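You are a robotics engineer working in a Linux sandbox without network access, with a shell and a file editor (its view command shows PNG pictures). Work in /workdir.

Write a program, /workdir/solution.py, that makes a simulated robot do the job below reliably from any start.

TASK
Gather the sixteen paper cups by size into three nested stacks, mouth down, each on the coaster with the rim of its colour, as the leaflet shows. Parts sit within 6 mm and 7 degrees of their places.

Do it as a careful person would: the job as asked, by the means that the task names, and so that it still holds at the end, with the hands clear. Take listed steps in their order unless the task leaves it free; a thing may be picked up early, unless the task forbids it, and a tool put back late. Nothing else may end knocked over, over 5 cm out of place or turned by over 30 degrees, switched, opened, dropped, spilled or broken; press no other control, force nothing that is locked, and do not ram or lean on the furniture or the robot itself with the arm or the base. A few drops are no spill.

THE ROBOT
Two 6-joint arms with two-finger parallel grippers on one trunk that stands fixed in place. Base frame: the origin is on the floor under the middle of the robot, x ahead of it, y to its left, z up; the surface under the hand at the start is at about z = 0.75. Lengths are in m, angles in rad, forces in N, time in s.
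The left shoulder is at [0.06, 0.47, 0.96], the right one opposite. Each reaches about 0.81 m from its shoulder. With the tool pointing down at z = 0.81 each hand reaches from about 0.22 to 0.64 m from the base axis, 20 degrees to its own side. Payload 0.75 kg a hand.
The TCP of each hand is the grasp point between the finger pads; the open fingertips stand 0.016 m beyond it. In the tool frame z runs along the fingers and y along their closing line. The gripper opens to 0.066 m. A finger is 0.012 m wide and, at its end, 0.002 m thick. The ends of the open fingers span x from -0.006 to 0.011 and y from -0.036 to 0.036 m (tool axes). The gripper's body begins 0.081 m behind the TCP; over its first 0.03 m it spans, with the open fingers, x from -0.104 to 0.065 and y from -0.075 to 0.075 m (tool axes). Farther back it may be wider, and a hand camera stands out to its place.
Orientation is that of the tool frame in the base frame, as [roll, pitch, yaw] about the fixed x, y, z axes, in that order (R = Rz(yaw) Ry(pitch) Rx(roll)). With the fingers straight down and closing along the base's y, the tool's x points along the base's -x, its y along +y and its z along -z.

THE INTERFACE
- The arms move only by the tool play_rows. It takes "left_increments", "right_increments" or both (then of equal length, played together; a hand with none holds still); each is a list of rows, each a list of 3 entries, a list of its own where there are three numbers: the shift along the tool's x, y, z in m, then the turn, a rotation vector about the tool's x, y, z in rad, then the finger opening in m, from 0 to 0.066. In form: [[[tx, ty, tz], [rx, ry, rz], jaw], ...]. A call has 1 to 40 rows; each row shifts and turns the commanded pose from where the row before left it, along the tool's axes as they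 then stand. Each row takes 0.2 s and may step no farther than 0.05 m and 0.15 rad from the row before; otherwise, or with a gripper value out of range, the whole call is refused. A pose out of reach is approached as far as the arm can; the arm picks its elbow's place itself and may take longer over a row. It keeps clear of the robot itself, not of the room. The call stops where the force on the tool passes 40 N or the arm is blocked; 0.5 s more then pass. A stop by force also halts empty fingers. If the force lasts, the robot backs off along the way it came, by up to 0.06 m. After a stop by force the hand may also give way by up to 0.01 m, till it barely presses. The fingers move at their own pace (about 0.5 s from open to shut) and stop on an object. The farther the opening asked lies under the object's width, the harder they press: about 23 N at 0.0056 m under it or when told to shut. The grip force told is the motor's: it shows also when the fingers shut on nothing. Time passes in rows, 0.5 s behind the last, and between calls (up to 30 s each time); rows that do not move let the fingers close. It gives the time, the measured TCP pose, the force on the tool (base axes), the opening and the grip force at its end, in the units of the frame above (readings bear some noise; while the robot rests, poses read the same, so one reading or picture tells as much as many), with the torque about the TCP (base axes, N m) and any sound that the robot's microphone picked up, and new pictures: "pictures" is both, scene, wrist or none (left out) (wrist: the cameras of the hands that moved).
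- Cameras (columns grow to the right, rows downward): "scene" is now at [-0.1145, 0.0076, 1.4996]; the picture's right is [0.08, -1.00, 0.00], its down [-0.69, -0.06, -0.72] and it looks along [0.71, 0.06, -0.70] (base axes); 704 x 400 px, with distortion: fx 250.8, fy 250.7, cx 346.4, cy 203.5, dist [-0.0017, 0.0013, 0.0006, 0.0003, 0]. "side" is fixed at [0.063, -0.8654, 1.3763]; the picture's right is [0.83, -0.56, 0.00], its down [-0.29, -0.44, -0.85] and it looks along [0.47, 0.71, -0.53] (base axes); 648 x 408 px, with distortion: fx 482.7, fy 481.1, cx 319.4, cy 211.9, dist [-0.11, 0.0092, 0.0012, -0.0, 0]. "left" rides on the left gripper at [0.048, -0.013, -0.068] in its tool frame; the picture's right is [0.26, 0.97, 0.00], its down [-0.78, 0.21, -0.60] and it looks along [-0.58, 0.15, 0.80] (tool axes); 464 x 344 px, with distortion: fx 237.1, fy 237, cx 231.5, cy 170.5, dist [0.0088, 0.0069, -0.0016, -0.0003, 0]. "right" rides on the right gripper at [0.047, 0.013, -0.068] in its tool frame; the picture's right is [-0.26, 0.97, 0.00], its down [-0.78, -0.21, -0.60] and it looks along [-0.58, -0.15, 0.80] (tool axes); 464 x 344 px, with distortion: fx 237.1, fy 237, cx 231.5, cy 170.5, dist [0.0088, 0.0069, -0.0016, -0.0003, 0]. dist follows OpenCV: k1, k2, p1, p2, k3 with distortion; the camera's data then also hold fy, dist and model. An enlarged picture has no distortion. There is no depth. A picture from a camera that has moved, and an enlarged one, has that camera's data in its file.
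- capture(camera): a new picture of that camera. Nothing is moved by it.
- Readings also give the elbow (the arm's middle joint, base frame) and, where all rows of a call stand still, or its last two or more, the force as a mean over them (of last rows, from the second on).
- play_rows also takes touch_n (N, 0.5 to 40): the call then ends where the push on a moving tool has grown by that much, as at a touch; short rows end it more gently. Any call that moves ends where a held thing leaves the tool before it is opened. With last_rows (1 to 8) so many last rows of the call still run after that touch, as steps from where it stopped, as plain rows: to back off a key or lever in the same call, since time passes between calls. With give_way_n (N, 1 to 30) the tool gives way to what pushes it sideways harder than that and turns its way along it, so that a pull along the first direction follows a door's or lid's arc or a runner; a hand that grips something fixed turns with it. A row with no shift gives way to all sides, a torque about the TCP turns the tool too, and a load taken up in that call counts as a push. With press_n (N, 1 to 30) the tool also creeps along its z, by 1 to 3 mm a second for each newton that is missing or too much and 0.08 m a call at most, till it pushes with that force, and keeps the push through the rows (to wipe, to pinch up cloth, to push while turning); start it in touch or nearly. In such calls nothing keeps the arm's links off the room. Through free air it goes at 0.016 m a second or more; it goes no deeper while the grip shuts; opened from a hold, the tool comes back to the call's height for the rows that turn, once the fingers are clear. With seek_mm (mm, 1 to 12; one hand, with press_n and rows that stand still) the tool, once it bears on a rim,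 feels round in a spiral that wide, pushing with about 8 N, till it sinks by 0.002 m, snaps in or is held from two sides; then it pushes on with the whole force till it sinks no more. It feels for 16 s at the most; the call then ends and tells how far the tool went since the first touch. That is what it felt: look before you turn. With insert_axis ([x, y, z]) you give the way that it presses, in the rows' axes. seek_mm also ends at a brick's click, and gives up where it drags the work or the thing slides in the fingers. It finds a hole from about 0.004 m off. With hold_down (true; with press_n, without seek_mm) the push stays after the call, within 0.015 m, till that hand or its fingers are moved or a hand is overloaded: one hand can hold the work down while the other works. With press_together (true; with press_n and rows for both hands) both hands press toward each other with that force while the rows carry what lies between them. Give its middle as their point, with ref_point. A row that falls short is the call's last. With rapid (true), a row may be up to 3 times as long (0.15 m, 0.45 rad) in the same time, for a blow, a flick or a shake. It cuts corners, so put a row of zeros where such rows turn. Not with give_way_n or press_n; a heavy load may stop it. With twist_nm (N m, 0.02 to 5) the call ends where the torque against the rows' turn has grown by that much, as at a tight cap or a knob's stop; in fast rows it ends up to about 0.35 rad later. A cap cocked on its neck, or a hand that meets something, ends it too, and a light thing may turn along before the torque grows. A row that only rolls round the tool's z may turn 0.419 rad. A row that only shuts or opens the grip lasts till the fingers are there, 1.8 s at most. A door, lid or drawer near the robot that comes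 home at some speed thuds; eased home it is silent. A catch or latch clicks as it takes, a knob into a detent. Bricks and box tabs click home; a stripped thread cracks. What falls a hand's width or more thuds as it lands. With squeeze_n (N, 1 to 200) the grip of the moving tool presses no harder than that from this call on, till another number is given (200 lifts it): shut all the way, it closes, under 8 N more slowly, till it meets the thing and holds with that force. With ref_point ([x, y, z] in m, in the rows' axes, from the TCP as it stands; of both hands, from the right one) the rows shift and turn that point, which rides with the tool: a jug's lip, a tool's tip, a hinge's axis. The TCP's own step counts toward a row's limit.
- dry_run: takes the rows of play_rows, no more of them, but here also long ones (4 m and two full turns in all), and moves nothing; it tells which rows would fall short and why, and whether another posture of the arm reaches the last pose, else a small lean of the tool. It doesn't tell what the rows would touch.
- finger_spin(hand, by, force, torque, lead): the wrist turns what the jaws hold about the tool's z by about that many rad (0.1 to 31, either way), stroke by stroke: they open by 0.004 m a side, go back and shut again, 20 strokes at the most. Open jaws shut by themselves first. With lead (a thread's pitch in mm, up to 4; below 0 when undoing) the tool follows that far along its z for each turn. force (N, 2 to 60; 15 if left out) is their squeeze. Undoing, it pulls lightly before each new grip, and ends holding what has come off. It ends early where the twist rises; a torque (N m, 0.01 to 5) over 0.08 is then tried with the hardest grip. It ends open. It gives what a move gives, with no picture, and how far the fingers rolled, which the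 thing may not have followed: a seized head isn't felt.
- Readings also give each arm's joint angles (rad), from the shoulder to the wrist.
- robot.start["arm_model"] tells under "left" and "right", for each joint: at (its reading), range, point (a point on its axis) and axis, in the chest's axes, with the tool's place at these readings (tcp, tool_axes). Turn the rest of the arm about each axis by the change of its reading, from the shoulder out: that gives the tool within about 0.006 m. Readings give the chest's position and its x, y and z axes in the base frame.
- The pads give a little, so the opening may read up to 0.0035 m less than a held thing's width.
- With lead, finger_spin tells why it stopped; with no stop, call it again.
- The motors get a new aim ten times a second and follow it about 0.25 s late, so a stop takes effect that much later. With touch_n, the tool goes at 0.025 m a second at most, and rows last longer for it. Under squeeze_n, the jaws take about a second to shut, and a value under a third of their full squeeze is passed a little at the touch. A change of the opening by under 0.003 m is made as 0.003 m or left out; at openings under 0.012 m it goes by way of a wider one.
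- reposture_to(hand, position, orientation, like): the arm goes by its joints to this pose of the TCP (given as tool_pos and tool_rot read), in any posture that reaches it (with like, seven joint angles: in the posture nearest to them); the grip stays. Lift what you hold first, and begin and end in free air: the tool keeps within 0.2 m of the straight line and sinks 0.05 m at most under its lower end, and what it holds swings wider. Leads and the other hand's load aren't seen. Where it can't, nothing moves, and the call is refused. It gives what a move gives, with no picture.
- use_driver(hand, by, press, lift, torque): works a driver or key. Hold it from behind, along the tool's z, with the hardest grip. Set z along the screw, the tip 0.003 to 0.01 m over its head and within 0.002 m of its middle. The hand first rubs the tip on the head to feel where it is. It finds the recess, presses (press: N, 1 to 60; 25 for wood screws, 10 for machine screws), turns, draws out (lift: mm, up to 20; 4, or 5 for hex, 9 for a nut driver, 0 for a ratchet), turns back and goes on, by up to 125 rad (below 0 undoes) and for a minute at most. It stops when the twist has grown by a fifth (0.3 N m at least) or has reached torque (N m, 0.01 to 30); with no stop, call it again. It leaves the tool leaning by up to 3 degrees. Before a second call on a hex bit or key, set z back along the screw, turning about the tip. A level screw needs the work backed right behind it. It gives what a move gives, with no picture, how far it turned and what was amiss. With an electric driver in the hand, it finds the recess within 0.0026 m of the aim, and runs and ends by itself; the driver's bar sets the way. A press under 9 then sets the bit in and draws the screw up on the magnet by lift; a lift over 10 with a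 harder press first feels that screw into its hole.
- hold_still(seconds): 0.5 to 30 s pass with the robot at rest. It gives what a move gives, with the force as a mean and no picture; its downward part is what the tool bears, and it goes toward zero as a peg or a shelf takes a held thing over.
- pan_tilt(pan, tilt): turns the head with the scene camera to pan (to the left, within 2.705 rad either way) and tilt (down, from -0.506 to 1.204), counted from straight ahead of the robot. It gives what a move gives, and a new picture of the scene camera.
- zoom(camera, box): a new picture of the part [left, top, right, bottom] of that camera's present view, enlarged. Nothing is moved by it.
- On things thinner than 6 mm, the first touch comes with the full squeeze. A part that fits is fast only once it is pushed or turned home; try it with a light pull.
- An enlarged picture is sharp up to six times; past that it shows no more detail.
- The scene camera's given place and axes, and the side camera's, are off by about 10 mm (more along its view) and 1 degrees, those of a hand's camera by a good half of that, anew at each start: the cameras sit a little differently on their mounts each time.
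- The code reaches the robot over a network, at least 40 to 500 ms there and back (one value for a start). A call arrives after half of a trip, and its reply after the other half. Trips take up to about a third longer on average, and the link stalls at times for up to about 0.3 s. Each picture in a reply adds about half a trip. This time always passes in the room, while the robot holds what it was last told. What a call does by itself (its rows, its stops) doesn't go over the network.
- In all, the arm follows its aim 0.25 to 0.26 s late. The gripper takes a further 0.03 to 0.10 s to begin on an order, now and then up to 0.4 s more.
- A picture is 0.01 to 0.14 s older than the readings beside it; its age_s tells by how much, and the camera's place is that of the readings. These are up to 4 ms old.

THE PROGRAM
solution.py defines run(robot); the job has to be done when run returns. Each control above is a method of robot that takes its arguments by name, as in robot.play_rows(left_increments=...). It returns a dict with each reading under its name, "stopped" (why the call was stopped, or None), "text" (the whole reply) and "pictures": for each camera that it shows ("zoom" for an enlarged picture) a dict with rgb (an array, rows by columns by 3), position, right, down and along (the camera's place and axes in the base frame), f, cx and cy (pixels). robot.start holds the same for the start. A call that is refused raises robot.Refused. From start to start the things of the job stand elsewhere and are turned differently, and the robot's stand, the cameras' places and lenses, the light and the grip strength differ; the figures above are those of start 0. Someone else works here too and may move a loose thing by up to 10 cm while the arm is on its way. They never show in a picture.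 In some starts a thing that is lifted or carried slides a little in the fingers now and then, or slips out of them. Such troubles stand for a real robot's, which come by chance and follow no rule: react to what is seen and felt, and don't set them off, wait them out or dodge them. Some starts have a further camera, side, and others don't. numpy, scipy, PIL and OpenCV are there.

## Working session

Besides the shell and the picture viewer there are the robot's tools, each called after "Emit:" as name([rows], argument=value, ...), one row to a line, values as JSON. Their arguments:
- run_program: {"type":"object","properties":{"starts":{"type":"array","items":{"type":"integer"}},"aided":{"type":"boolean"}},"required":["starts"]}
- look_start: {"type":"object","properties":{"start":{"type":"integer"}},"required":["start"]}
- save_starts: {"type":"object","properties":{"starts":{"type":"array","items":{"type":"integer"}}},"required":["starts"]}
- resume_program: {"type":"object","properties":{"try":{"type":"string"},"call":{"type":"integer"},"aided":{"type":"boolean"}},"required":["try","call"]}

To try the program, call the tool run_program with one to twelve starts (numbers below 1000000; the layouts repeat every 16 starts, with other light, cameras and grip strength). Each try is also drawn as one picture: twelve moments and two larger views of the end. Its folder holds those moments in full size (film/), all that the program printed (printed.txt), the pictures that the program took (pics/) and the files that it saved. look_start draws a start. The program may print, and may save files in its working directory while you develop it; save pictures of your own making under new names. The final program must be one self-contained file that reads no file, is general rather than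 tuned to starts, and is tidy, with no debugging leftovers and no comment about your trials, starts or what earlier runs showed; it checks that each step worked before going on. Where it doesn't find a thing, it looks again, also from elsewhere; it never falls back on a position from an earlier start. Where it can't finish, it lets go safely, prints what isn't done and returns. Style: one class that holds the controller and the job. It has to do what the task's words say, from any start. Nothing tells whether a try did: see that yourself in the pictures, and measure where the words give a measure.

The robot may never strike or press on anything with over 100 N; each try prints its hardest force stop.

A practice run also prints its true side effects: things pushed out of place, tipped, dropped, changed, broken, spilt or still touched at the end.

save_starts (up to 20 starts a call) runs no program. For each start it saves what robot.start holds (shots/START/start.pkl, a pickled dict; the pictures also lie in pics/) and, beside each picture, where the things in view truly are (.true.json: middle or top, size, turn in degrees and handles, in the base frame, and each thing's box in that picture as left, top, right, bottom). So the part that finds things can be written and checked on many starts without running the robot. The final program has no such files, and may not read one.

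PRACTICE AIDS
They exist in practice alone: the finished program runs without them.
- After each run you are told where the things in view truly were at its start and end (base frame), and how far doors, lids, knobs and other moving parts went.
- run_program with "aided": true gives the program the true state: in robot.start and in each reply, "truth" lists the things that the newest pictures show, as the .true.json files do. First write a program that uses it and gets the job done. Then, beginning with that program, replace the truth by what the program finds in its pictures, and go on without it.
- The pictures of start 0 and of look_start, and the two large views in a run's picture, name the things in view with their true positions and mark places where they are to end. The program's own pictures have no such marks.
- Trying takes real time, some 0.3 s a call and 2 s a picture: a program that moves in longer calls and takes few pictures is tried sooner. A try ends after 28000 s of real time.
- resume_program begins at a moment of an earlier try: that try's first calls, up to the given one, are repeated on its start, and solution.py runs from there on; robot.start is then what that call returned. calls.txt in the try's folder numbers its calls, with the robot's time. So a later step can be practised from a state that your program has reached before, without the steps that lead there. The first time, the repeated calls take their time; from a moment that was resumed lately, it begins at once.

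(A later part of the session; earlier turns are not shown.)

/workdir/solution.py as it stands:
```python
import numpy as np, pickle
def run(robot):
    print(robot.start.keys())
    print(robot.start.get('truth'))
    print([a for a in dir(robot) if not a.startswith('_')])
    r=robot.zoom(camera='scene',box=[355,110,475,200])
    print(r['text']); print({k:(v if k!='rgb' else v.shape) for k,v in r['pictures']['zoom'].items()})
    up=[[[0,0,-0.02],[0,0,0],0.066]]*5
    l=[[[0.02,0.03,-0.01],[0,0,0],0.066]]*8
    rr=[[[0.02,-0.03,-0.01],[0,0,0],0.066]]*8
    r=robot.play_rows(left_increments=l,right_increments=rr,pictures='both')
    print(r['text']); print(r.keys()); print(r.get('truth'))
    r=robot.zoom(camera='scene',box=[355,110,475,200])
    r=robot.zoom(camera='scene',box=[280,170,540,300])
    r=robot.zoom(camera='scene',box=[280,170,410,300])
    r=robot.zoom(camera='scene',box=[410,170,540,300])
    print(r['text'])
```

```bash
mkdir -p /workdir/dev; cd /workdir; cat > dev/base.py <<'E'
import numpy as np, cv2, pickle, time
from scipy.spatial.transform import Rotation as Rot
np.set_printoptions(precision=4, suppress=True, linewidth=160)
DOWN=np.diag([-1.,1,-1])
def rv(v): return Rot.from_rotvec(v).as_matrix()
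def lg(R): return Rot.from_matrix(R).as_rotvec()
def Rz(a): return rv([0,0,a])
class B:
    def __init__(s,robot):
        s.robot=robot; s.r=robot.start; s.log=[]
        s.cmd={h:s.meas(h) for h in ('left','right')}
        s.jaw={'left':0.066,'right':0.066}
    def meas(s,h): return np.array(s.r[h+'_tool_pos']), Rot.from_euler('xyz',s.r[h+'_tool_rot']).as_matrix()
    def keep(s,tag,pics):
        s.log.append(dict(tag=tag,r={k:v for k,v in s.r.items() if k!='pictures'},pics=pics,cmd=dict(s.cmd)))
    def save(s): pickle.dump(s.log,open('log.pkl','wb'))
    def rep(s,h,tag=''):
        p,R=s.meas(h); cp,cR=s.cmd[h]
        print(tag,h,'t',s.r['time'],'p',p,'err mm',(p-cp)*1000,'deg',np.degrees(lg(R@cR.T)).round(2),'F',s.r[h+'_contact_force'],'w',s.r[h+'_gripper_width'],s.r[h+'_gripper_force'],s.r['stopped'])
    def repost(s,h,p,R,**k):
        s.r=s.robot.reposture_to(hand=h,position=list(map(float,p)),orientation=list(map(float,Rot.from_matrix(R).as_euler('xyz'))),**k)
        s.cmd[h]=(np.array(p,float),R); s.rep(h,'repost')
    def go(s,h,p,R=None,jaw=None,step=0.03,rstep=0.12,still=0,tag='',**k):
        p0,R0=s.cmd[h]; p=np.array(p,float)
        if R is None: R=R0
        if jaw is not None: s.jaw[h]=jaw
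        w=lg(R0.T@R); n=int(max(1,np.ceil(np.linalg.norm(p-p0)/step),np.ceil(np.linalg.norm(w)/rstep)))
        rows=[[ ((R0@rv(w*i/n)).T@(p-p0)/n).tolist(),(w/n).tolist(),s.jaw[h]] for i in range(n)]+[[[0,0,0],[0,0,0],s.jaw[h]]]*still
        while rows:
            s.r=s.robot.play_rows(**{h+'_increments':rows[:40]},**k); rows=rows[40:]
        s.cmd[h]=(p,R); s.rep(h,tag)
        if s.r.get('pictures'): s.keep(tag,s.r['pictures'])
    def zoom(s,cam,box,tag=''):
        r=s.robot.zoom(camera=cam,box=list(box)); s.keep(tag,{cam:r['pictures']['zoom']}); return r['pictures']['zoom']
    def cap(s,cam,tag=''):
        r=s.robot.capture(camera=cam); s.keep(tag,r['pictures']); return r['pictures'][cam]
E
cat > dev/e1.py <<'E'
def run(robot):
    b=B(robot)
    b.repost('left',[0.2,0.40,1.1],DOWN); print(b.r['text'])
    b.repost('right',[0.15,-0.45,1.15],DOWN)
    for x in (285,365,440):
        for y in (178,228):
            b.zoom('scene',[x,y,x+117,y+66],'head')
    r=robot.dry_run(left_increments=[[[0,0,0.1],[0,0,0],0.066],[[-0.6,0,0.1],[0,0,0],0.066]]); print(r['text'])
    b.go('left',[0.36,0.09,0.95],pictures='wrist',tag='above')
    b.zoom('left',[116,40,348,212],'above')
    for d in (0.001,0.001,0.001,0.002,0.003,-0.001,-0.001,-0.002,-0.003,-0.005):
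        b.go('left',b.cmd['left'][0]+[0,d,0],tag=f'y{d}')
    for d in (0.001,0.001,0.002,0.003,-0.001,-0.002,-0.003,-0.005):
        b.go('left',b.cmd['left'][0]+[d,0,0],tag=f'x{d}')
    for d in (0.001,0.001,0.002,0.003,-0.001,-0.002,-0.003,-0.005):
        b.go('left',b.cmd['left'][0]+[0,0,d],tag=f'z{d}')
    b.go('left',b.cmd['left'][0],still=10,tag='still')
    for j in (0.05,0.03,0.0):
        b.go('left',b.cmd['left'][0],jaw=j,still=3,pictures='wrist',tag=f'jaw{j}')
    b.go('left',[0.36,0.0,1.05],jaw=0.066)
    Rh=np.array([[0,0,-1.],[-1,0,0],[0,1,0]]).T
    Rh=rv([np.pi/2*0.7,0,0])@Rz(np.pi/2)@DOWN
    b.go('right',[0.36,-0.22,1.05],Rh,pictures='wrist',tag='look')
    print(b.r['text'])
    b.zoom('side',[130,0,400,170],'side')
    b.go('left',[0.36,0.0,1.05],Rz(-np.pi/2)@DOWN)
    b.cap('right','look2')
    b.zoom('side',[130,0,400,170],'side')
    b.save()
E
cat dev/base.py dev/e1.py > solution.py
```

```text
(no output)
```

Emit:
run_program(starts=[0])

```text
start 0: the program ran to its end; ended at 45 s after 47 calls; force stops 0; side effects: none; picture: runs/004_start0/film.png
truly, at the start (base frame, m): 
truly, at the end (base frame, m): 
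9375] err mm [  0.2   1.8 -16.5] deg [ 1.41  1.03 -0.22] F [2.0, -2.0, -0.5] w 0.0661 0.1 None
z0.003 left t 24.6 p [0.3549 0.0893 0.9377] err mm [ -1.1   3.3 -19.3] deg [ 1.93  1.37 -0.23] F [-1.3, 0.9, -2.0] w 0.0661 0.1 None
z-0.001 left t 25.4 p [0.3549 0.0892 0.938 ] err mm [ -1.1   3.2 -18. ] deg [ 1.81  1.26 -0.23] F [-0.3, -0.8, -1.7] w 0.0661 0.0 None
z-0.002 left t 26.1 p [0.355  0.0891 0.9381] err mm [ -1.    3.1 -15.9] deg [ 1.81  1.26 -0.23] F [1.2, -2.1, 0.5] w 0.0661 0.0 None
z-0.003 left t 26.9 p [0.356  0.0879 0.9381] err mm [  0.    1.9 -12.9] deg [ 1.41  1.09 -0.22] F [4.0, -4.2, 2.0] w 0.0661 0.1 None
z-0.005 left t 27.7 p [0.3562 0.0872 0.9356] err mm [  0.2   1.2 -10.4] deg [ 1.12  0.8  -0.21] F [4.6, -4.8, 1.5] w 0.0661 0.0 None
still left t 30.4 p [0.3558 0.0874 0.9351] err mm [ -0.2   1.4 -10.9] deg [ 1.18  0.91 -0.22] F [4.0, -3.8, 0.9] w 0.0661 0.0 None
jaw0.05 left t 32.0 p [0.3554 0.088  0.9332] err mm [ -0.6   2.  -12.8] deg [ 1.18  0.91 -0.22] F [3.1, -4.9, 1.2] w 0.0502 0.0 None
jaw0.03 left t 33.6 p [0.3553 0.088  0.9332] err mm [ -0.7   2.  -12.8] deg [ 1.18  0.91 -0.22] F [1.2, -1.3, 0.1] w 0.03 0.2 None
jaw0.0 left t 35.2 p [0.3553 0.088  0.9333] err mm [ -0.7   2.  -12.7] deg [ 1.18  0.91 -0.22] F [1.7, -2.1, 0.2] w 0.0 18.2 None
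 left t 37.0 p [0.3608 0.018  1.0242] err mm [  0.8  18.  -25.8] deg [ 0.49  0.29 -0.09] F [0.1, -0.3, 1.2] w 0.0657 0.1 None
look right t 40.7 p [ 0.3581 -0.2228  1.0435] err mm [-1.9 -2.8 -6.5] deg [-0.99  0.75 -0.61] F [-4.1, -0.1, -1.0] w 0.0661 0.1 None
time: 40.7
left_tool_pos: [0.3603, 0.0183, 1.0244]
left_tool_rot: [3.131, -0.007, 3.14]
left_contact_force: [-1.9, 2.6, -0.9]
left_torque: [-0.12, -0.08, -0.01]
left_gripper_width: 0.0657
left_gripper_force: 0.2
left_joint angles: [0.984, 0.892, 0.0, 0.26, 0.0, 2.002, 0.981]
left_elbow: [0.2099, 0.2438, 1.1021]
right_tool_pos: [0.3581, -0.2228, 1.0435]
right_tool_rot: [3.114, 1.082, -1.606]
right_contact_force: [-4.1, -0.1, -1.0]
right_torque: [-0.09, -0.07, -0.1]
right_gripper_width: 0.0661
right_gripper_force: 0.1
right_joint angles: [0.234, -0.086, 0.0, 2.093, 1.196, 1.175, -1.859]
right_elbow: [0.0929, -0.4619, 1.264]
right joints allow a turn about the tool's z of: [4.887, -1.047]
chest position: [-0.0001, -0.0, 0.9601]
chest axes: [[1.0, 0.0, 0.0], [0.0, 1.0, 0.0], [0.0, 0.0, 1.0]]
head pan, tilt: [0.082, 0.771]
 left t 44.8 p [0.3593 0.0178 1.0172] err mm [ -0.7  17.8 -32.8] deg [1.37 0.9  0.31] F [-2.8, 4.4, -1.9] w 0.0657 0.0 None
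```

```bash
cd /workdir; ls runs/004_start0 runs/004_start0/pics | tr '\n' ' '; head -c 7000 runs/004_start0/printed.txt
```

```text
runs/004_start0: calls.txt film film.png log.pkl pics printed.txt solution.py  runs/004_start0/pics: 000_left.json 000_left.png 000_right.json 000_right.png 000_scene.json 000_scene.png 000_side.json 000_side.png 003_zoom.json 003_zoom.png 004_zoom.json 004_zoom.png 005_zoom.json 005_zoom.png 006_zoom.json 006_zoom.png 007_zoom.json 007_zoom.png 008_zoom.json 008_zoom.png 010_left.json 010_left.png 012_zoom.json 012_zoom.png 044_left.json 044_left.png 045_left.json 045_left.png 046_left.json 046_left.png 049_right.json 049_right.png 050_zoom.json 050_zoom.png 053_right.json 053_right.png 054_zoom.json 054_zoom.png repost left t 1.8 p [0.2031 0.3977 1.0987] err mm [ 3.1 -2.3 -1.3] deg [ 0.09  0.4  -0.21] F [2.4, -2.9, 2.2] w 0.0661 0.0 None
time: 1.8
left_tool_pos: [0.2031, 0.3977, 1.0987]
left_tool_rot: [3.14, -0.007, 3.138]
left_contact_force: [2.4, -2.9, 2.2]
left_torque: [-0.07, -0.12, 0.04]
left_gripper_width: 0.0661
left_gripper_force: 0.0
left_joint angles: [0.466, -0.641, 0.0, 2.002, 0.002, 1.789, 0.464]
left_elbow: [-0.057, 0.5291, 1.2362]
right_tool_pos: [0.3231, -0.145, 1.029]
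right_tool_rot: [-3.131, -0.007, -3.14]
right_contact_force: [2.1, 2.0, 1.6]
right_torque: [-0.11, 0.1, 0.0]
right_gripper_width: 0.0661
right_gripper_force: 0.2
right_joint angles: [0.89, 0.209, 0.0, 1.403, 0.0, 1.541, 0.888]
right_elbow: [0.136, -0.3759, 1.2411]
chest position: [-0.0001, -0.0, 0.9601]
chest axes: [[1.0, 0.0001, 0.0], [-0.0001, 1.0, 0.0], [0.0, 0.0, 1.0]]
head pan, tilt: [0.082, 0.771]
repost right t 3.7 p [ 0.1525 -0.4487  1.1499] err mm [ 2.5  1.3 -0.1] deg [-0.09  0.11 -0.03] F [1.6, 1.6, 2.6] w 0.0661 0.1 None
left hand would fall short: row 2 (row 2: the arm is stretched; short by 0.164 m and 0.0 rad; no clear posture reaches the last pose from here)
above left t 7.5 p [0.3586 0.0952 0.9438] err mm [-1.4  5.2 -6.2] deg [ 0.72  0.4  -0.21] F [-4.9, 6.2, -2.2] w 0.0661 0.1 None
y0.001 left t 8.4 p [0.3593 0.0941 0.9436] err mm [-0.7  3.1 -6.4] deg [ 0.61  0.4  -0.21] F [-3.2, 4.8, -0.1] w 0.0661 0.0 None
y0.001 left t 9.2 p [0.3593 0.094  0.9436] err mm [-0.7  2.  -6.4] deg [ 0.61  0.4  -0.21] F [-2.4, 3.1, -1.2] w 0.0661 0.1 None
y0.001 left t 9.9 p [0.3593 0.094  0.9436] err mm [-0.7  1.  -6.4] deg [ 0.61  0.4  -0.21] F [0.4, 0.3, 0.8] w 0.0661 0.1 None
y0.002 left t 10.7 p [0.3595 0.0951 0.9426] err mm [-0.5  0.1 -7.4] deg [ 0.72  0.52 -0.09] F [2.8, -3.9, 1.7] w 0.0661 0.0 None
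y0.003 left t 11.5 p [0.359  0.0982 0.9391] err mm [ -1.    0.2 -10.9] deg [ 1.18  0.8  -0.1 ] F [3.7, -4.7, 1.7] w 0.0661 0.0 None
y-0.001 left t 12.2 p [0.359  0.0984 0.9389] err mm [ -1.    1.4 -11.1] deg [ 1.18  0.92 -0.1 ] F [2.4, -2.8, 0.3] w 0.0661 0.1 None
y-0.001 left t 13.0 p [0.359  0.0984 0.9389] err mm [ -1.    2.4 -11.1] deg [ 1.18  0.92 -0.1 ] F [0.4, -0.5, 0.1] w 0.0661 0.1 None
y-0.002 left t 13.8 p [0.359  0.0984 0.939 ] err mm [ -1.    4.4 -11. ] deg [ 1.18  0.92 -0.1 ] F [-3.0, 4.9, -1.8] w 0.0661 0.0 None
y-0.003 left t 14.5 p [0.3586 0.0953 0.9416] err mm [-1.4  4.3 -8.4] deg [ 0.78  0.57 -0.21] F [-4.1, 6.8, -1.9] w 0.0661 0.0 None
y-0.005 left t 15.3 p [0.3587 0.0901 0.9437] err mm [-1.3  4.1 -6.3] deg [ 0.61  0.4  -0.21] F [-5.2, 6.7, -1.5] w 0.0661 0.2 None
x0.001 left t 16.1 p [0.3594 0.0891 0.9443] err mm [-1.6  3.1 -5.7] deg [ 0.72  0.4  -0.21] F [-5.8, 7.1, -2.1] w 0.0661 0.0 None
x0.001 left t 16.8 p [0.3595 0.089  0.944 ] err mm [-2.5  3.  -6. ] deg [ 0.72  0.4  -0.21] F [-4.2, 6.4, -1.3] w 0.0661 0.1 None
x0.002 left t 17.6 p [0.3608 0.0888 0.9434] err mm [-3.2  2.8 -6.6] deg [ 0.72  0.51 -0.21] F [-6.4, 7.0, -1.6] w 0.0661 0.2 None
x0.003 left t 18.4 p [0.3638 0.0887 0.9438] err mm [-3.2  2.7 -6.2] deg [ 0.72  0.51 -0.21] F [-5.4, 6.1, -1.7] w 0.0661 0.0 None
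x-0.001 left t 19.2 p [0.3641 0.0881 0.9442] err mm [-1.9  2.1 -5.8] deg [ 0.72  0.52 -0.09] F [-2.8, 3.2, 0.2] w 0.0661 0.1 None
x-0.002 left t 20.0 p [0.3642 0.0881 0.9441] err mm [ 0.2  2.1 -5.9] deg [ 0.72  0.52 -0.09] F [-1.2, 0.9, 0.3] w 0.0661 0.0 None
x-0.003 left t 20.8 p [0.3622 0.0875 0.9435] err mm [ 1.2  1.5 -6.5] deg [ 0.78  0.51 -0.21] F [3.2, -3.7, 2.5] w 0.0661 0.1 None
x-0.005 left t 21.5 p [0.3567 0.0875 0.9375] err mm [  0.7   1.5 -12.5] deg [ 1.3   1.03 -0.22] F [3.5, -4.6, 1.3] w 0.0661 0.0 None
z0.001 left t 22.3 p [0.3566 0.0875 0.9374] err mm [  0.6   1.5 -13.6] deg [ 1.41  1.03 -0.22] F [2.6, -2.7, -0.1] w 0.0661 0.1 None
z0.001 left t 23.1 p [0.3565 0.0875 0.9374] err mm [  0.5   1.5 -14.6] deg [ 1.41  1.03 -0.22] F [1.1, -1.4, -1.0] w 0.0661 0.1 None
z0.002 left t 23.8 p [0.3562 0.0878 0.9375] err mm [  0.2   1.8 -16.5] deg [ 1.41  1.03 -0.22] F [2.0, -2.0, -0.5] w 0.0661 0.1 None
z0.003 left t 24.6 p [0.3549 0.0893 0.9377] err mm [ -1.1   3.3 -19.3] deg [ 1.93  1.37 -0.23] F [-1.3, 0.9, -2.0] w 0.0661 0.1 None
z-0.001 left t 25.4 p [0.3549 0.0892 0.938 ] err mm [ -1.1   3.2 -18. ] deg [ 1.81  1.26 -0.23] F [-0.3, -0.8, -1.7] w 0.0661 0.0 None
z-0.002 left t 26.1 p [0.355  0.0891 0.9381] err mm [ -1.    3.1 -15.9] deg [ 1.81  1.26 -0.23] F [1.2, -2.1, 0.5] w 0.0661 0.0 None
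z-0.003 left t 26.9 p [0.356  0.0879 0.9381] err mm [  0.    1.9 -12.9] deg [ 1.41  1.09 -0.22] F [4.0, -4.2, 2.0] w 0.0661 0.1 None
z-0.005 left t 27.7 p [0.3562 0.0872 0.9356] err mm [  0.2   1.2 -10.4] deg [ 1.12  0.8  -0.21] F [4.6, -4.8, 1.5] w 0.0661 0.0 None
still left t 30.4 p [0.3558 0.0874 0.9351] err mm [ -0.2   1.4 -10.9] deg [ 1.18  0.91 -0.22] F [4.0, -3.8, 0.9] w 0.0661 0.0 None
jaw0.05 left t 32.0 p [0.3554 0.088  0.9332] err mm [ -0.6   2.  -12.8] deg [ 1.18  0.91 -0.22] F [3.1, -4.9, 1.2] w 0.0502 0.0 None
jaw0.03 left t 33.6 p [0.3553 0.088  0.9332] err mm [ -0.7   2.  -12.8] deg [ 1.18  0.91 -0.22] F [1.2, -1.3, 0.1] w 0.03 0.2 None
jaw0.0 left t 35.2 p [0.3553 0.088  0.9333] err mm [ -0.7   2.  -12.7] deg [ 1.18  0.91 -0.22] F [1.7, -2.1, 0.2] w 0.0 18.2 None
 left t 37.0 p [0.3608 0.018  1.0242] err mm [  0.8  18.  -25.8] deg [ 0.49  0.29 -0.09] F [0.1, -0.3, 1.2] w 0.0657 0.1 None
look right t 40.7 p [ 0.3581 -0.2228  1.0435] err mm [-1.9 -2.8 -6.5] deg [-0.99  0.75 -0.61] F [-4.1, -0.1, -1.0] w 0.0661 0.1 None
time: 40.7
left_tool_pos: [0.3603, 0.0183, 1.0244]
left_tool_rot: [3.131, -0.007, 3.14]
left_contact_force: [-1.9, 2.6, -0.9]
left_torque: [-0.12, -0.08, -0.01]
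left_gripper_width: 0.0657
left_gripper_force: 0.2
left_joint angles: [0.984, 0.892, 0.0, 0.26, 0.0, 2.002, 0.981]
left_elbow: [0.2099, 0.2438, 1.1021]
right_tool_pos: [0.3581, -0.2228, 1.0435]
right_tool_rot: [3.114, 1.082, -1.606]
right_contact_force: [-4.1, -0.1, -1.0]
right_torque: [-0.09, -0.07, -0.1]
right_gripper_width: 0.0661
right_gripper_force: 0.1
right_joint angles: [0.234, -0.086, 0.0, 2.093, 1.196, 1.175, -1.859]
right_elbow: [0.0929, -0.4619, 1.264]
right joints allow a turn about the tool's z of: [4.887, -1.047]
chest position: [-0.0001, -0.0, 0.9601]
chest axes: [[1.0, 0.0, 0.0], [0.0, 1.0, 0.0], [0.0, 0.0, 1.0]]
head pan, tilt: [0.082, 0.771]
 left t 44.8 p [0.3593 0.0178 1.0172] err mm [ -0.7  17.8 -32.8] deg [1.37 0.9  0.31] F [-2.8, 4.4, -1.9] w 0.0657 0.0 None
```

```bash
cd /workdir; cat > dev/mont.py <<'E'
import sys, cv2, numpy as np
def mont(ims,cols,out,w=None):
    ims=[cv2.imread(i) if isinstance(i,str) else i for i in ims]
    if w: ims=[cv2.resize(i,(w,int(i.shape[0]*w/i.shape[1])),interpolation=cv2.INTER_AREA if w<i.shape[1] else cv2.INTER_CUBIC) for i in ims]
    H=max(i.shape[0] for i in ims); W=max(i.shape[1] for i in ims)
    rows=-(-len(ims)//cols); M=np.zeros((rows*H,cols*W,3),'u1')
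    for k,i in enumerate(ims): M[k//cols*H:k//cols*H+i.shape[0],k%cols*W:k%cols*W+i.shape[1]]=i
    cv2.imwrite(out,M)
if __name__=='__main__':
    mont(sys.argv[3:],int(sys.argv[1]),'pics/m.png',int(sys.argv[2]) or None)
E
P=runs/004_start0/pics; python3 dev/mont.py 3 560 $P/010_left.png $P/012_zoom.png $P/046_left.png $P/049_right.png $P/050_zoom.png $P/053_right.png $P/054_zoom.png $P/004_zoom.png $P/007_zoom.png
```

```text
(no output)
```

View /workdir/pics/m.png

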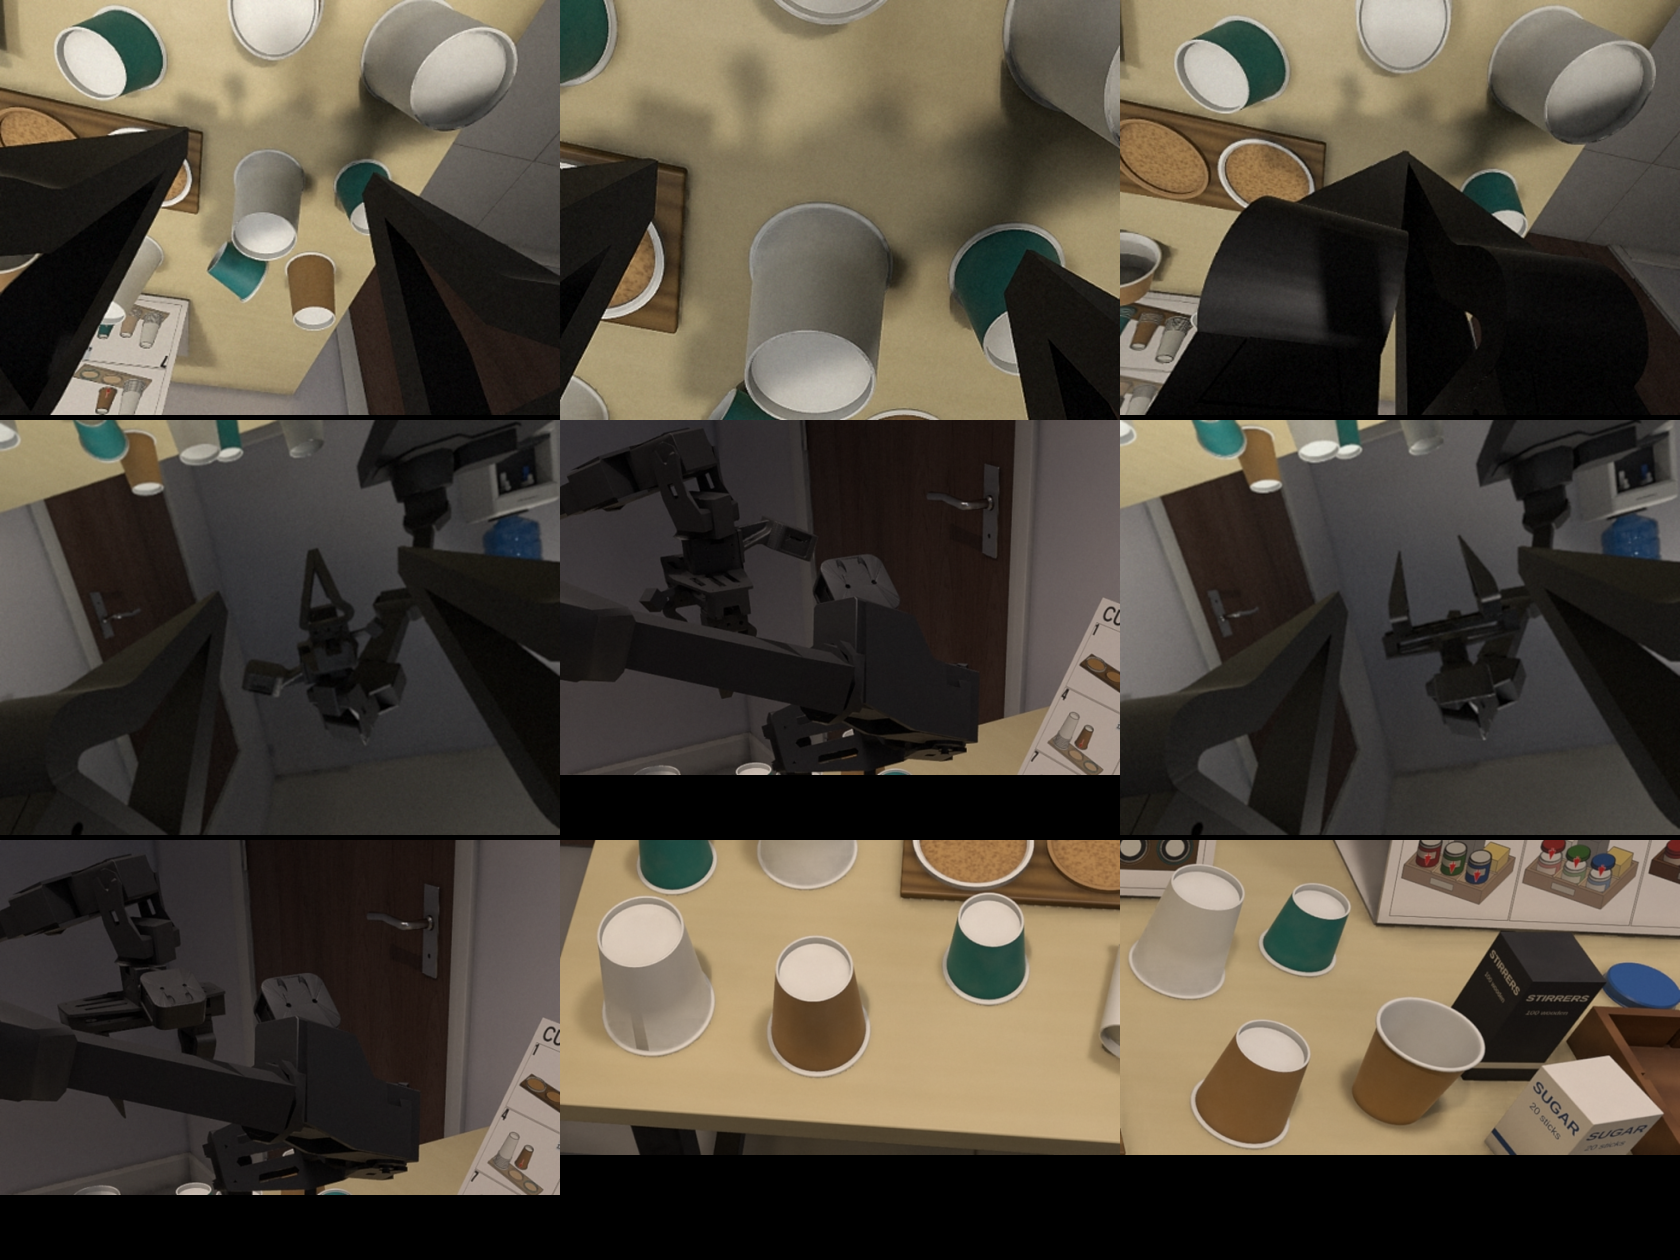

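```bash
cd /workdir; python3 - <<'E'
import cv2, numpy as np, pickle, sys
sys.path.insert(0,'dev'); from mont import mont
out=[]
for s in (1,2,7,8,9,12):
    d=pickle.load(open(f'shots/{s}/start.pkl','rb'))
    for cam in ('left','right'):
        im=d['pictures'][cam]['rgb'].astype('f4')
        out.append(im[...,::-1].astype('u1'))
mont(out,4,'pics/m.png',420)
E
```

```text
(no output)
```

View /workdir/pics/m.png

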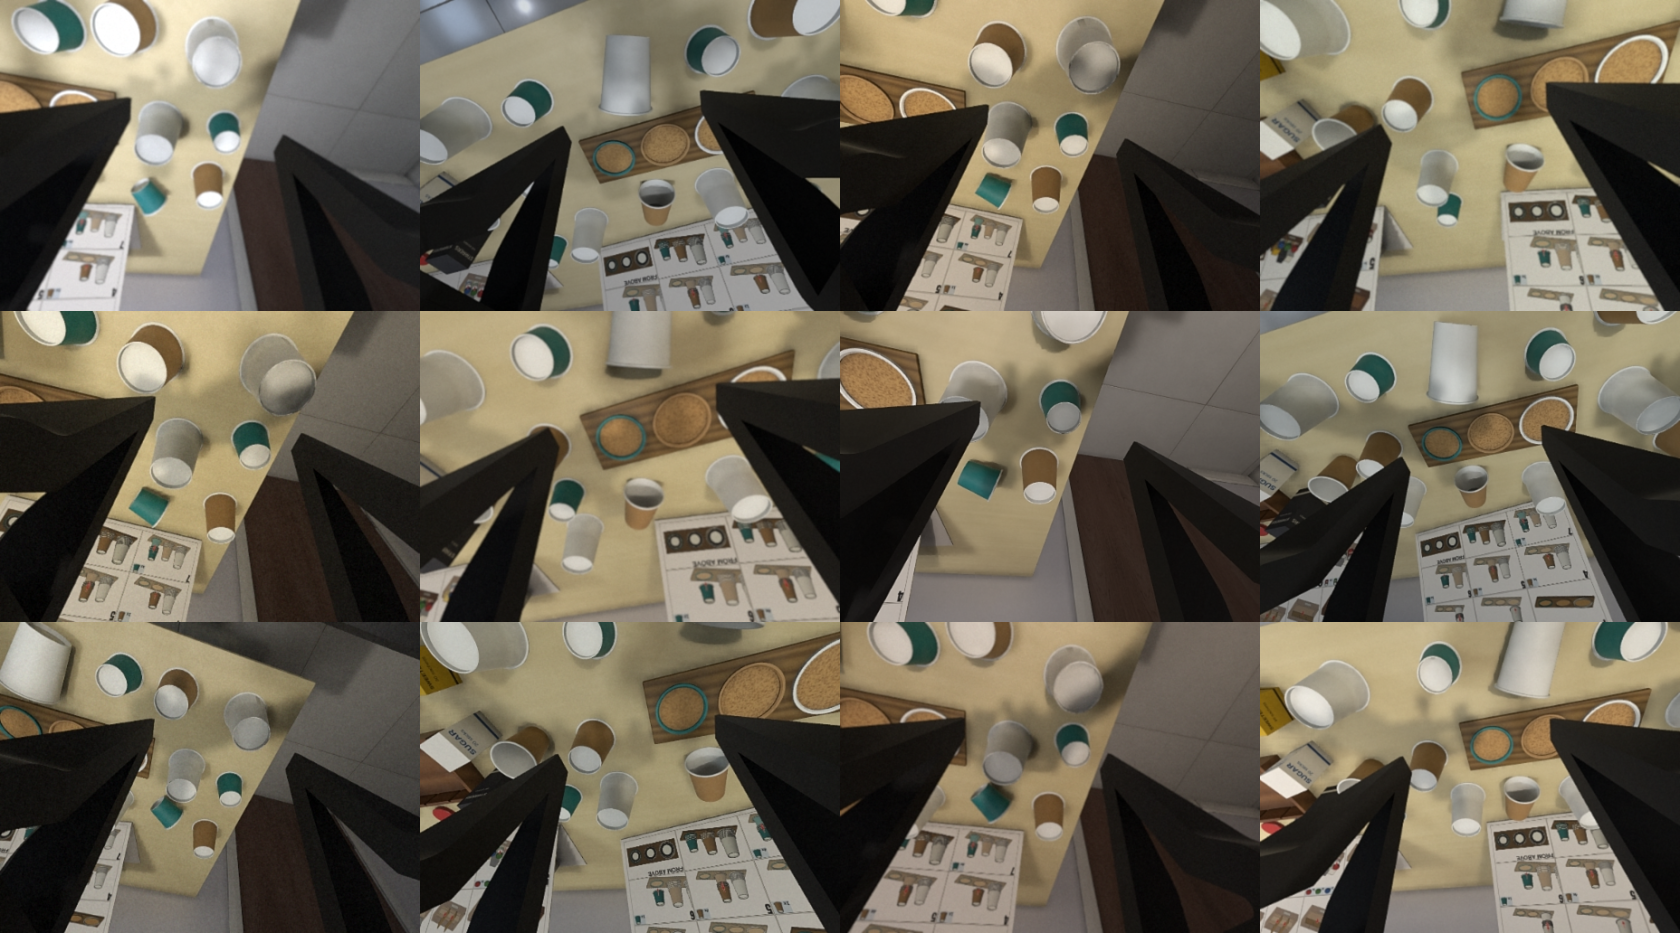

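```bash
cd /workdir; cat >> dev/base.py <<'E'
def Ry(a): return rv([0,a,0])
L1,DEL,L2,L3=0.30594,0.1974,0.3,0.1997
SG={'left':-1,'right':1}
def shoulder(h): return np.array([0.06,-0.47*SG[h],0.96])
def canon(h,q): s=SG[h]; return np.array([s*q[0],q[1],q[3],s*q[4],q[5],s*q[6]])
def fk(h,t):
    A=Rz(t[0]); e=shoulder(h)+A@Ry(t[1]+DEL)@[0,0,L1]; F=A@Ry(t[1]+t[2]); w=e+F[:,2]*L2
    R=F@Rz(t[3])@Ry(t[4])@Rz(t[5]); return w+R[:,2]*L3,R
def ik(h,p,R):
    w=p-R[:,2]*L3-shoulder(h); az=np.arctan2(w[1],w[0]); r=np.hypot(w[0],w[1]); d=np.hypot(r,w[2])
    if d>L1+L2-0.002: return None
    a=np.arccos((L1**2+d*d-L2**2)/(2*L1*d)); b=np.arccos((L2**2+d*d-L1**2)/(2*L2*d)); g=np.arctan2(r,w[2])
    M=(Rz(az)@Ry(g+b)).T@R
    return np.array([az,g-a-DEL,a+b+DEL,np.arctan2(M[1,2],M[0,2]),np.arccos(M[2,2]),np.arctan2(M[2,1],-M[2,0])])
def pose(az,tilt,roll=0): return Rz(az)@Ry(np.pi-tilt)@Rz(roll)
def jgo(b,h,t1,jaw=None,still=0,tag='',quiet=True,rate=1.0,**k):
    t0=b.q[h]
    if jaw is not None: b.jaw[h]=jaw
    n=1
    while True:
        P=[fk(h,t0+(t1-t0)*i/n) for i in range(n+1)]
        rows=[[(R0.T@(p1-p0)).tolist(),lg(R0.T@R1).tolist(),b.jaw[h]] for (p0,R0),(p1,R1) in zip(P,P[1:])]
        if max(max(np.linalg.norm(r[0])/0.04,np.linalg.norm(r[1])/0.14) for r in rows)<rate: break
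        n+=1
    rows+=[[[0,0,0],[0,0,0],b.jaw[h]]]*still
    while rows:
        b.r=b.robot.play_rows(**{h+'_increments':rows[:40]},**(k if len(rows)<=40 else {})); rows=rows[40:]
    b.q[h]=t1; b.cmd[h]=fk(h,t1)
    b.keep(tag,b.r.get('pictures') or {}); b.log[-1]['h']=h; b.log[-1]['q']=t1
    if not quiet or b.r['stopped']: b.rep(h,tag)
def project(c,P):
    P=np.asarray(P)-c['position']; z=P@c['along']
    return np.stack([P@c['right']/z*c['f']+c['cx'],P@c['down']/z*c['f']+c['cy']],-1)
E
cat > dev/e2.py <<'E'
def run(robot):
    b=B(robot); b.q={}; b.rep=lambda *a:None
    b.keep('start',robot.start['pictures'])
    rng=np.random.default_rng(int(abs(robot.start['left_tool_pos'][1])*1e4))
    park={}
    for h in ('left','right'):
        p=np.array([0.2,-0.5*SG[h],1.12]); R=pose(-0.2*SG[h],0.3)
        b.repost(h,p,R); b.q[h]=park[h]=ik(h,p,R)
    b.r=robot.pan_tilt(pan=-0.12,tilt=0.88); c=b.r['pictures']['scene']; b.keep('scene',b.r['pictures'])
    u=project(c,[[0.27,0.33,0.75],[0.27,-0.5,0.75],[0.75,0.33,0.85],[0.75,-0.5,0.85]])
    lo,hi=u.min(0),u.max(0); b.zoom('scene',[*lo,*hi],'table')
    w=(hi-lo)*0.55
    for i in (0,1):
        for j in (0,1):
            a=lo+(hi-lo-w)*[i,j]; b.zoom('scene',[*a,*(a+w)],'tile')
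    for h in ('left','right'):
        n=0
        while n<12:
            p=np.array([rng.uniform(0.3,0.56),-SG[h]*rng.uniform(-0.08,0.25)-0.06,rng.uniform(0.96,1.02)])
            az=np.arctan2(*(p-shoulder(h))[1::-1])
            roll=rng.uniform(-0.8,0.8) if n<6 else SG[h]*rng.uniform(2.3,2.95)
            R=pose(az+rng.uniform(-0.4,0.4),rng.uniform(0,0.5) if n<6 else rng.uniform(0.3,0.9),roll)
            t=ik(h,p,R)
            if t is None or t[2]<0.5 or abs(t[5])>2.95 or t[4]<0.4: continue
            if n>=6 and t[5]*SG[h]<0: continue
            n+=1
            jgo(b,h,t,tag='view',pictures='wrist')
            for k in range(4):
                jgo(b,h,b.q[h]+rng.normal(0,0.02,6)*[0.5,1,1,1,1,1],tag='small',still=int(k==3)*4)
        jgo(b,h,park[h],tag='park')
    b.save()
E
cat dev/base.py dev/e2.py > solution.py
```

```text
(no output)
```

Emit:
run_program(starts=[0,1,2,3,6,7,9,11])

```text
start 0: the program ran to its end; ended at 163 s after 130 calls; force stops 0; side effects: none; picture: runs/005_start0/film.png
truly, at the start (base frame, m): 
truly, at the end (base frame, m):

start 1: the program ran to its end; ended at 177 s after 130 calls; force stops 0; side effects: none; picture: runs/005_start1/film.png
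truly, at the start (base frame, m): 
truly, at the end (base frame, m):

start 2: the program ran to its end; ended at 191 s after 130 calls; force stops 0; side effects: none; picture: runs/005_start2/film.png
truly, at the start (base frame, m): 
truly, at the end (base frame, m):

start 3: the program ran to its end; ended at 190 s after 130 calls; force stops 0; side effects: none; picture: runs/005_start3/film.png
truly, at the start (base frame, m): 
truly, at the end (base frame, m):

start 6: the program ran to its end; ended at 185 s after 130 calls; force stops 0; side effects: none; picture: runs/005_start6/film.png
truly, at the start (base frame, m): 
truly, at the end (base frame, m):

start 7: the program ran to its end; ended at 168 s after 130 calls; force stops 0; side effects: none; picture: runs/005_start7/film.png
truly, at the start (base frame, m): 
truly, at the end (base frame, m):

start 9: the program ran to its end; ended at 171 s after 130 calls; force stops 0; side effects: none; picture: runs/005_start9/film.png
truly, at the start (base frame, m): 
truly, at the end (base frame, m):

start 11: the program ran to its end; ended at 214 s after 130 calls; force stops 0; side effects: none; picture: runs/005_start11/film.png
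truly, at the start (base frame, m): 
truly, at the end (base frame, m):
```

```bash
ls /workdir/runs
```

```text
001_start0
003_start0
004_start0
005_start0
005_start1
005_start11
005_start2
005_start3
005_start6
005_start7
005_start9
```

```bash
cd /workdir; cat > dev/a2.py <<'E'
exec(open('dev/base.py').read())
import sys
for s in (0,1):
    L=pickle.load(open(f'runs/005_start{s}/log.pkl','rb'))
    prev=None; n=0; E=[]
    for e in L:
        if 'h' not in e: continue
        h=e['h']; r=e['r']; q=canon(h,r[h+'_joint angles']); p,R=fk(h,q)
        Rm=Rot.from_euler('xyz',r[h+'_tool_rot']).as_matrix()
        E.append(np.r_[(p-r[h+'_tool_pos'])*1000,lg(R@Rm.T)*1000])
        if prev is not None and prev[0]==h and n<24 and s==0:
            n+=1
            f=lambda a:' '.join(f'{x*1000:5.0f}' for x in a)
            print(e['tag'][:5].ljust(5),'dcmd',f(e['q']-prev[1]),'| dq',f(q-prev[2]),'| err',f(e['q']-q))
        prev=(h,e['q'],q)
    print(np.mean(E,0),np.std(E,0))
E
python3 dev/a2.py
```

```text
small dcmd    -6    31   -27    -4    30   -15 | dq    -6    30   -26    -5    18   -11 | err    -2    -5   -19     1     5    -5
small dcmd    -0   -17    -7    -6     4    11 | dq     0     3   -14    -2    12     0 | err    -2   -25   -12    -3    -3     6
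small dcmd    -2   -10    20    -7    42   -12 | dq    -1     0     4    -7    36    -7 | err    -3   -34     4    -3     3     1
small dcmd    13    -5    24    24     5   -23 | dq     7    -2    27    18     6   -17 | err     3   -37     1     3     2    -5
view  dcmd   123  -146    74    96   208    40 | dq   122  -136    76    98   200    30 | err     3   -47    -1     1    10     5
small dcmd     7    -6    11   -40   -22    23 | dq     7    -7    12   -35   -10    26 | err     3   -46    -1    -5    -3     2
small dcmd    13     9   -31    13   -34   -41 | dq    14     0   -12     7   -32   -33 | err     2   -37   -20     1    -5    -6
small dcmd    -7    24   -21    -0   -12    18 | dq     0     0   -18    -2   -17    12 | err    -5   -13   -24     3    -0     0
small dcmd     7   -11    19     1    22   -29 | dq     2     0    -2     0    21   -21 | err    -1   -25    -3     3     1    -8
view  dcmd  -228   212  -314    19   284  1152 | dq  -226   196  -305    23   283  1141 | err    -3    -9   -12    -0     2     3
small dcmd    -3    21    23    -8    23    40 | dq    -3    17    12    -4    19    42 | err    -3    -5    -1    -4     6     1
small dcmd    15   -21    -9    15   -39    23 | dq     9     4    -2    14   -25    21 | err     3   -30    -7    -3    -8     3
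small dcmd    -5     9     8   -11     6    28 | dq     1    -2     6   -12    -7    30 | err    -3   -19    -5    -2     4     2
small dcmd    -3   -31    25    16    -7    28 | dq    -5     0    14    14    -1    30 | err    -1   -50     6     0    -2     0
view  dcmd  -246  -167   341   224  -536  -563 | dq  -243  -166   336   214  -522  -555 | err    -4   -51    11    10   -15    -8
small dcmd    -9    -5     4     7     7     9 | dq   -10    -7    11    13    -5     3 | err    -3   -48     4     4    -4    -2
small dcmd   -28   -18    -1   -10    -5   -12 | dq   -28   -17     2    -6     0    -9 | err    -4   -50     1    -0    -8    -5
small dcmd    -5     2     3    22    16   -20 | dq    -5    -2     3    20     5   -17 | err    -4   -46     1     1     2    -8
small dcmd   -10    28    20    35     2   -20 | dq   -11     0    18    31     7   -19 | err    -3   -18     3     5    -3    -8
view  dcmd   461   136  -277  -256   465  -512 | dq   454   126  -262  -248   464  -513 | err     4    -8   -12    -3    -2    -7
small dcmd    -8    11     8     8   -21    29 | dq     0     7    -2     0   -16    21 | err    -4    -4    -1     5    -7     1
small dcmd   -19    21   -16   -16   -23     1 | dq   -19    19     0    -8   -24     1 | err    -4    -2   -18    -3    -5     1
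small dcmd     5    14    -8   -10    -6     9 | dq     2    17    -9   -16    -5    11 | err    -1    -4   -17     3    -6    -1
small dcmd    -6   -12    20   -35    14    -0 | dq    -4     0     0   -30    12     0 | err    -3   -17     3    -3    -4    -2
[ 0.1854  0.006  -0.1738  0.0657  0.1548  0.1102] [0.2929 0.3985 0.3555 1.1636 1.257  1.4348]
[ 0.2909  0.022  -0.1293 -0.1592  0.0176  0.0061] [0.2501 0.3562 0.419  1.0906 1.2365 1.26  ]
```

```bash
cd /workdir; cat > dev/a3.py <<'E'
exec(open('dev/base.py').read())
import sys
def loads(t):
    F=Ry(t[1]+t[2]); G=F@Rz(t[3]); R=G@Ry(t[4]); z=R[:,2]
    tq=np.cross(z,[0,0,-1])
    return np.sin(t[1]+DEL),np.sin(t[1]+t[2]),tq[1],tq@F[:,2],tq@G[:,1]
D=[]
for s in (0,1,2,3,6,7,9,11):
    L=pickle.load(open(f'runs/005_start{s}/log.pkl','rb'))
    prev=None
    for e in L:
        if 'h' not in e: continue
        h=e['h']; r=e['r']; q=canon(h,r[h+'_joint angles'])
        if prev is not None and prev[0]==h: D.append((s,h,e['tag'],q,e['q']-q,q-prev[2],e['q']-prev[1]))
        prev=(h,e['q'],q)
for j in range(6):
  for tag in ('small','view'):
    print('J',j+1,tag)
    for sg in (1,-1):
        S=[d for d in D if d[5][j]*sg>0.005 and d[6][j]*sg>0 and d[2]==tag]
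        ld=np.array([loads(d[3]) for d in S]); y=np.array([d[4][j] for d in S])*1000
        cols={0:[],1:[0,1,2],2:[1,2],3:[3],4:[4],5:[]}[j]
        A=np.c_[np.ones(len(S)),ld[:,cols]]
        x=np.linalg.lstsq(A,y,rcond=None)[0]; res=y-A@x
        per=[np.mean([r for r,d in zip(res,S) if d[0]==s and d[1]==h] or [0]) for s in (0,1,2,3,6,7,9,11) for h in ('left','right')]
        print('  ',sg,len(S),x.round(1),'mean',y.mean().round(1),'sd',res.std().round(1),np.round(per).astype(int))
E
python3 dev/a3.py
```

```text
J 1 small
   1 208 [2.8] mean 2.8 sd 2.2 [-1  0  0 -1  0  0  0  1 -1  1  2 -2  0  0  0  3]
   -1 188 [-2.2] mean -2.2 sd 1.8 [-1  0  0  0  0  0 -1  1  0 -1  0 -1  1 -1  0  2]
J 1 view
   1 93 [3.5] mean 3.5 sd 2.4 [ 0 -2  0 -2 -1 -1  1  1 -1  1  1 -2  2  0  0  2]
   -1 82 [-3.4] mean -3.4 sd 2.6 [ 0  0  0 -1 -1 -1  0  2  0 -2 -2  0  0  0  0  5]
J 2 small
   1 153 [-9.2 -9.1  8.2  1.4] mean -6.2 sd 4.1 [ 3  2 -1 -3  3  1 -1  3  2 -1  0  1 -4 -1 -1 -1]
   -1 155 [ -3.1 -26.7 -27.1  -2.4] mean -41.7 sd 3.4 [ 0  1 -1  0  0  2 -1  1  0  1 -1  1  1 -7  2  1]
J 2 view
   1 87 [-34.5 -13.9  37.9   1.8] mean -5.5 sd 5.0 [ 1  2  1 -1  4  1 -2  1  2 -1  2  1 -4 -3 -5  3]
   -1 82 [-16.2 -24.5 -16.1  -1.5] mean -42.0 sd 3.1 [ 0  1  0  1  0 -2 -1  1  0  2  0  0  1 -5  1 -1]
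J 3 small
   1 234 [ 17.9 -15.3  -2.1] mean 2.4 sd 6.2 [-2 -2 -2 -1  0  2  3  2 -3 -1  0 -1  5  3 -1 -2]
   -1 236 [-4.9 -5.9 -2.8] mean -11.7 sd 6.4 [-7 -2  0  1 -5  3 -1 -1 -2  2  2 -1  2  2  3  4]
J 3 view
   1 83 [ 21.9 -14.8  -4.5] mean 6.0 sd 5.1 [-1  0 -2 -1 -1  4  3 -1 -3 -2 -3 -2  5  4 -1  2]
   -1 91 [ 50.9 -65.   -7.2] mean -15.7 sd 8.4 [-4 -5 -1  2 -2 -2  2 -2 -1  4  1 -3  4  4  7 -5]
J 4 small
   1 278 [ 2.4 -5.8] mean 2.5 sd 4.1 [ 0  1  0  0  0 -1  3 -2  1  0 -1  2  0  0  3 -4]
   -1 294 [-3.  -5.3] mean -3.1 sd 3.9 [ 2 -2  0  0  1 -1  0  0 -1  0  1  1  0  0 -1 -2]
J 4 view
   1 87 [ 4. -8.] mean 4.6 sd 3.9 [ 0  1  1  1  2  0  2 -2  2  0 -1 -2  3  2 -1 -4]
   -1 85 [ -3.3 -13. ] mean -3.9 sd 3.8 [-1  1 -1 -1  1  0  0  0  1  0  1 -2 -1 -1  2 -3]
J 5 small
   1 267 [1.7 2.4] mean 2.5 sd 4.5 [ 0  2  0 -1  3 -1  1 -1  1  1 -2  1 -2 -1  1 -1]
   -1 229 [-5.4 -0.3] mean -5.5 sd 4.4 [ 3  1  0  0  3 -2 -1 -1  1 -2 -2  1 -3  2  2  0]
J 5 view
   1 84 [ 5.4 -0.5] mean 5.2 sd 5.0 [ 1  4  2 -2  0 -1  3  2  1 -3 -1  4 -4  0 -2 -2]
   -1 89 [-8.6  1.7] mean -7.9 sd 4.3 [ 0  3  1  1  1 -1 -3 -2  3 -1  2 -1 -3 -1  2 -2]
J 6 small
   1 283 [2.6] mean 2.6 sd 4.8 [-3  1 -3 -1  0  3 -1  3 -1  1  0 -4  1  1 -2  4]
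   -1 273 [-2.1] mean -2.1 sd 4.5 [-3  1  0  0  0 -2 -2  1 -1  1 -1 -1 -1  2 -1  4]
J 6 view
   1 89 [6.3] mean 6.3 sd 5.1 [-2 -1  0 -2  2  2 -4  2 -1 -2  1  0  3 -4  2  6]
   -1 86 [-5.6] mean -5.6 sd 4.8 [-4  1 -1 -1 -2  0  2  0 -4  3 -2  0  1  2 -2  6]
```

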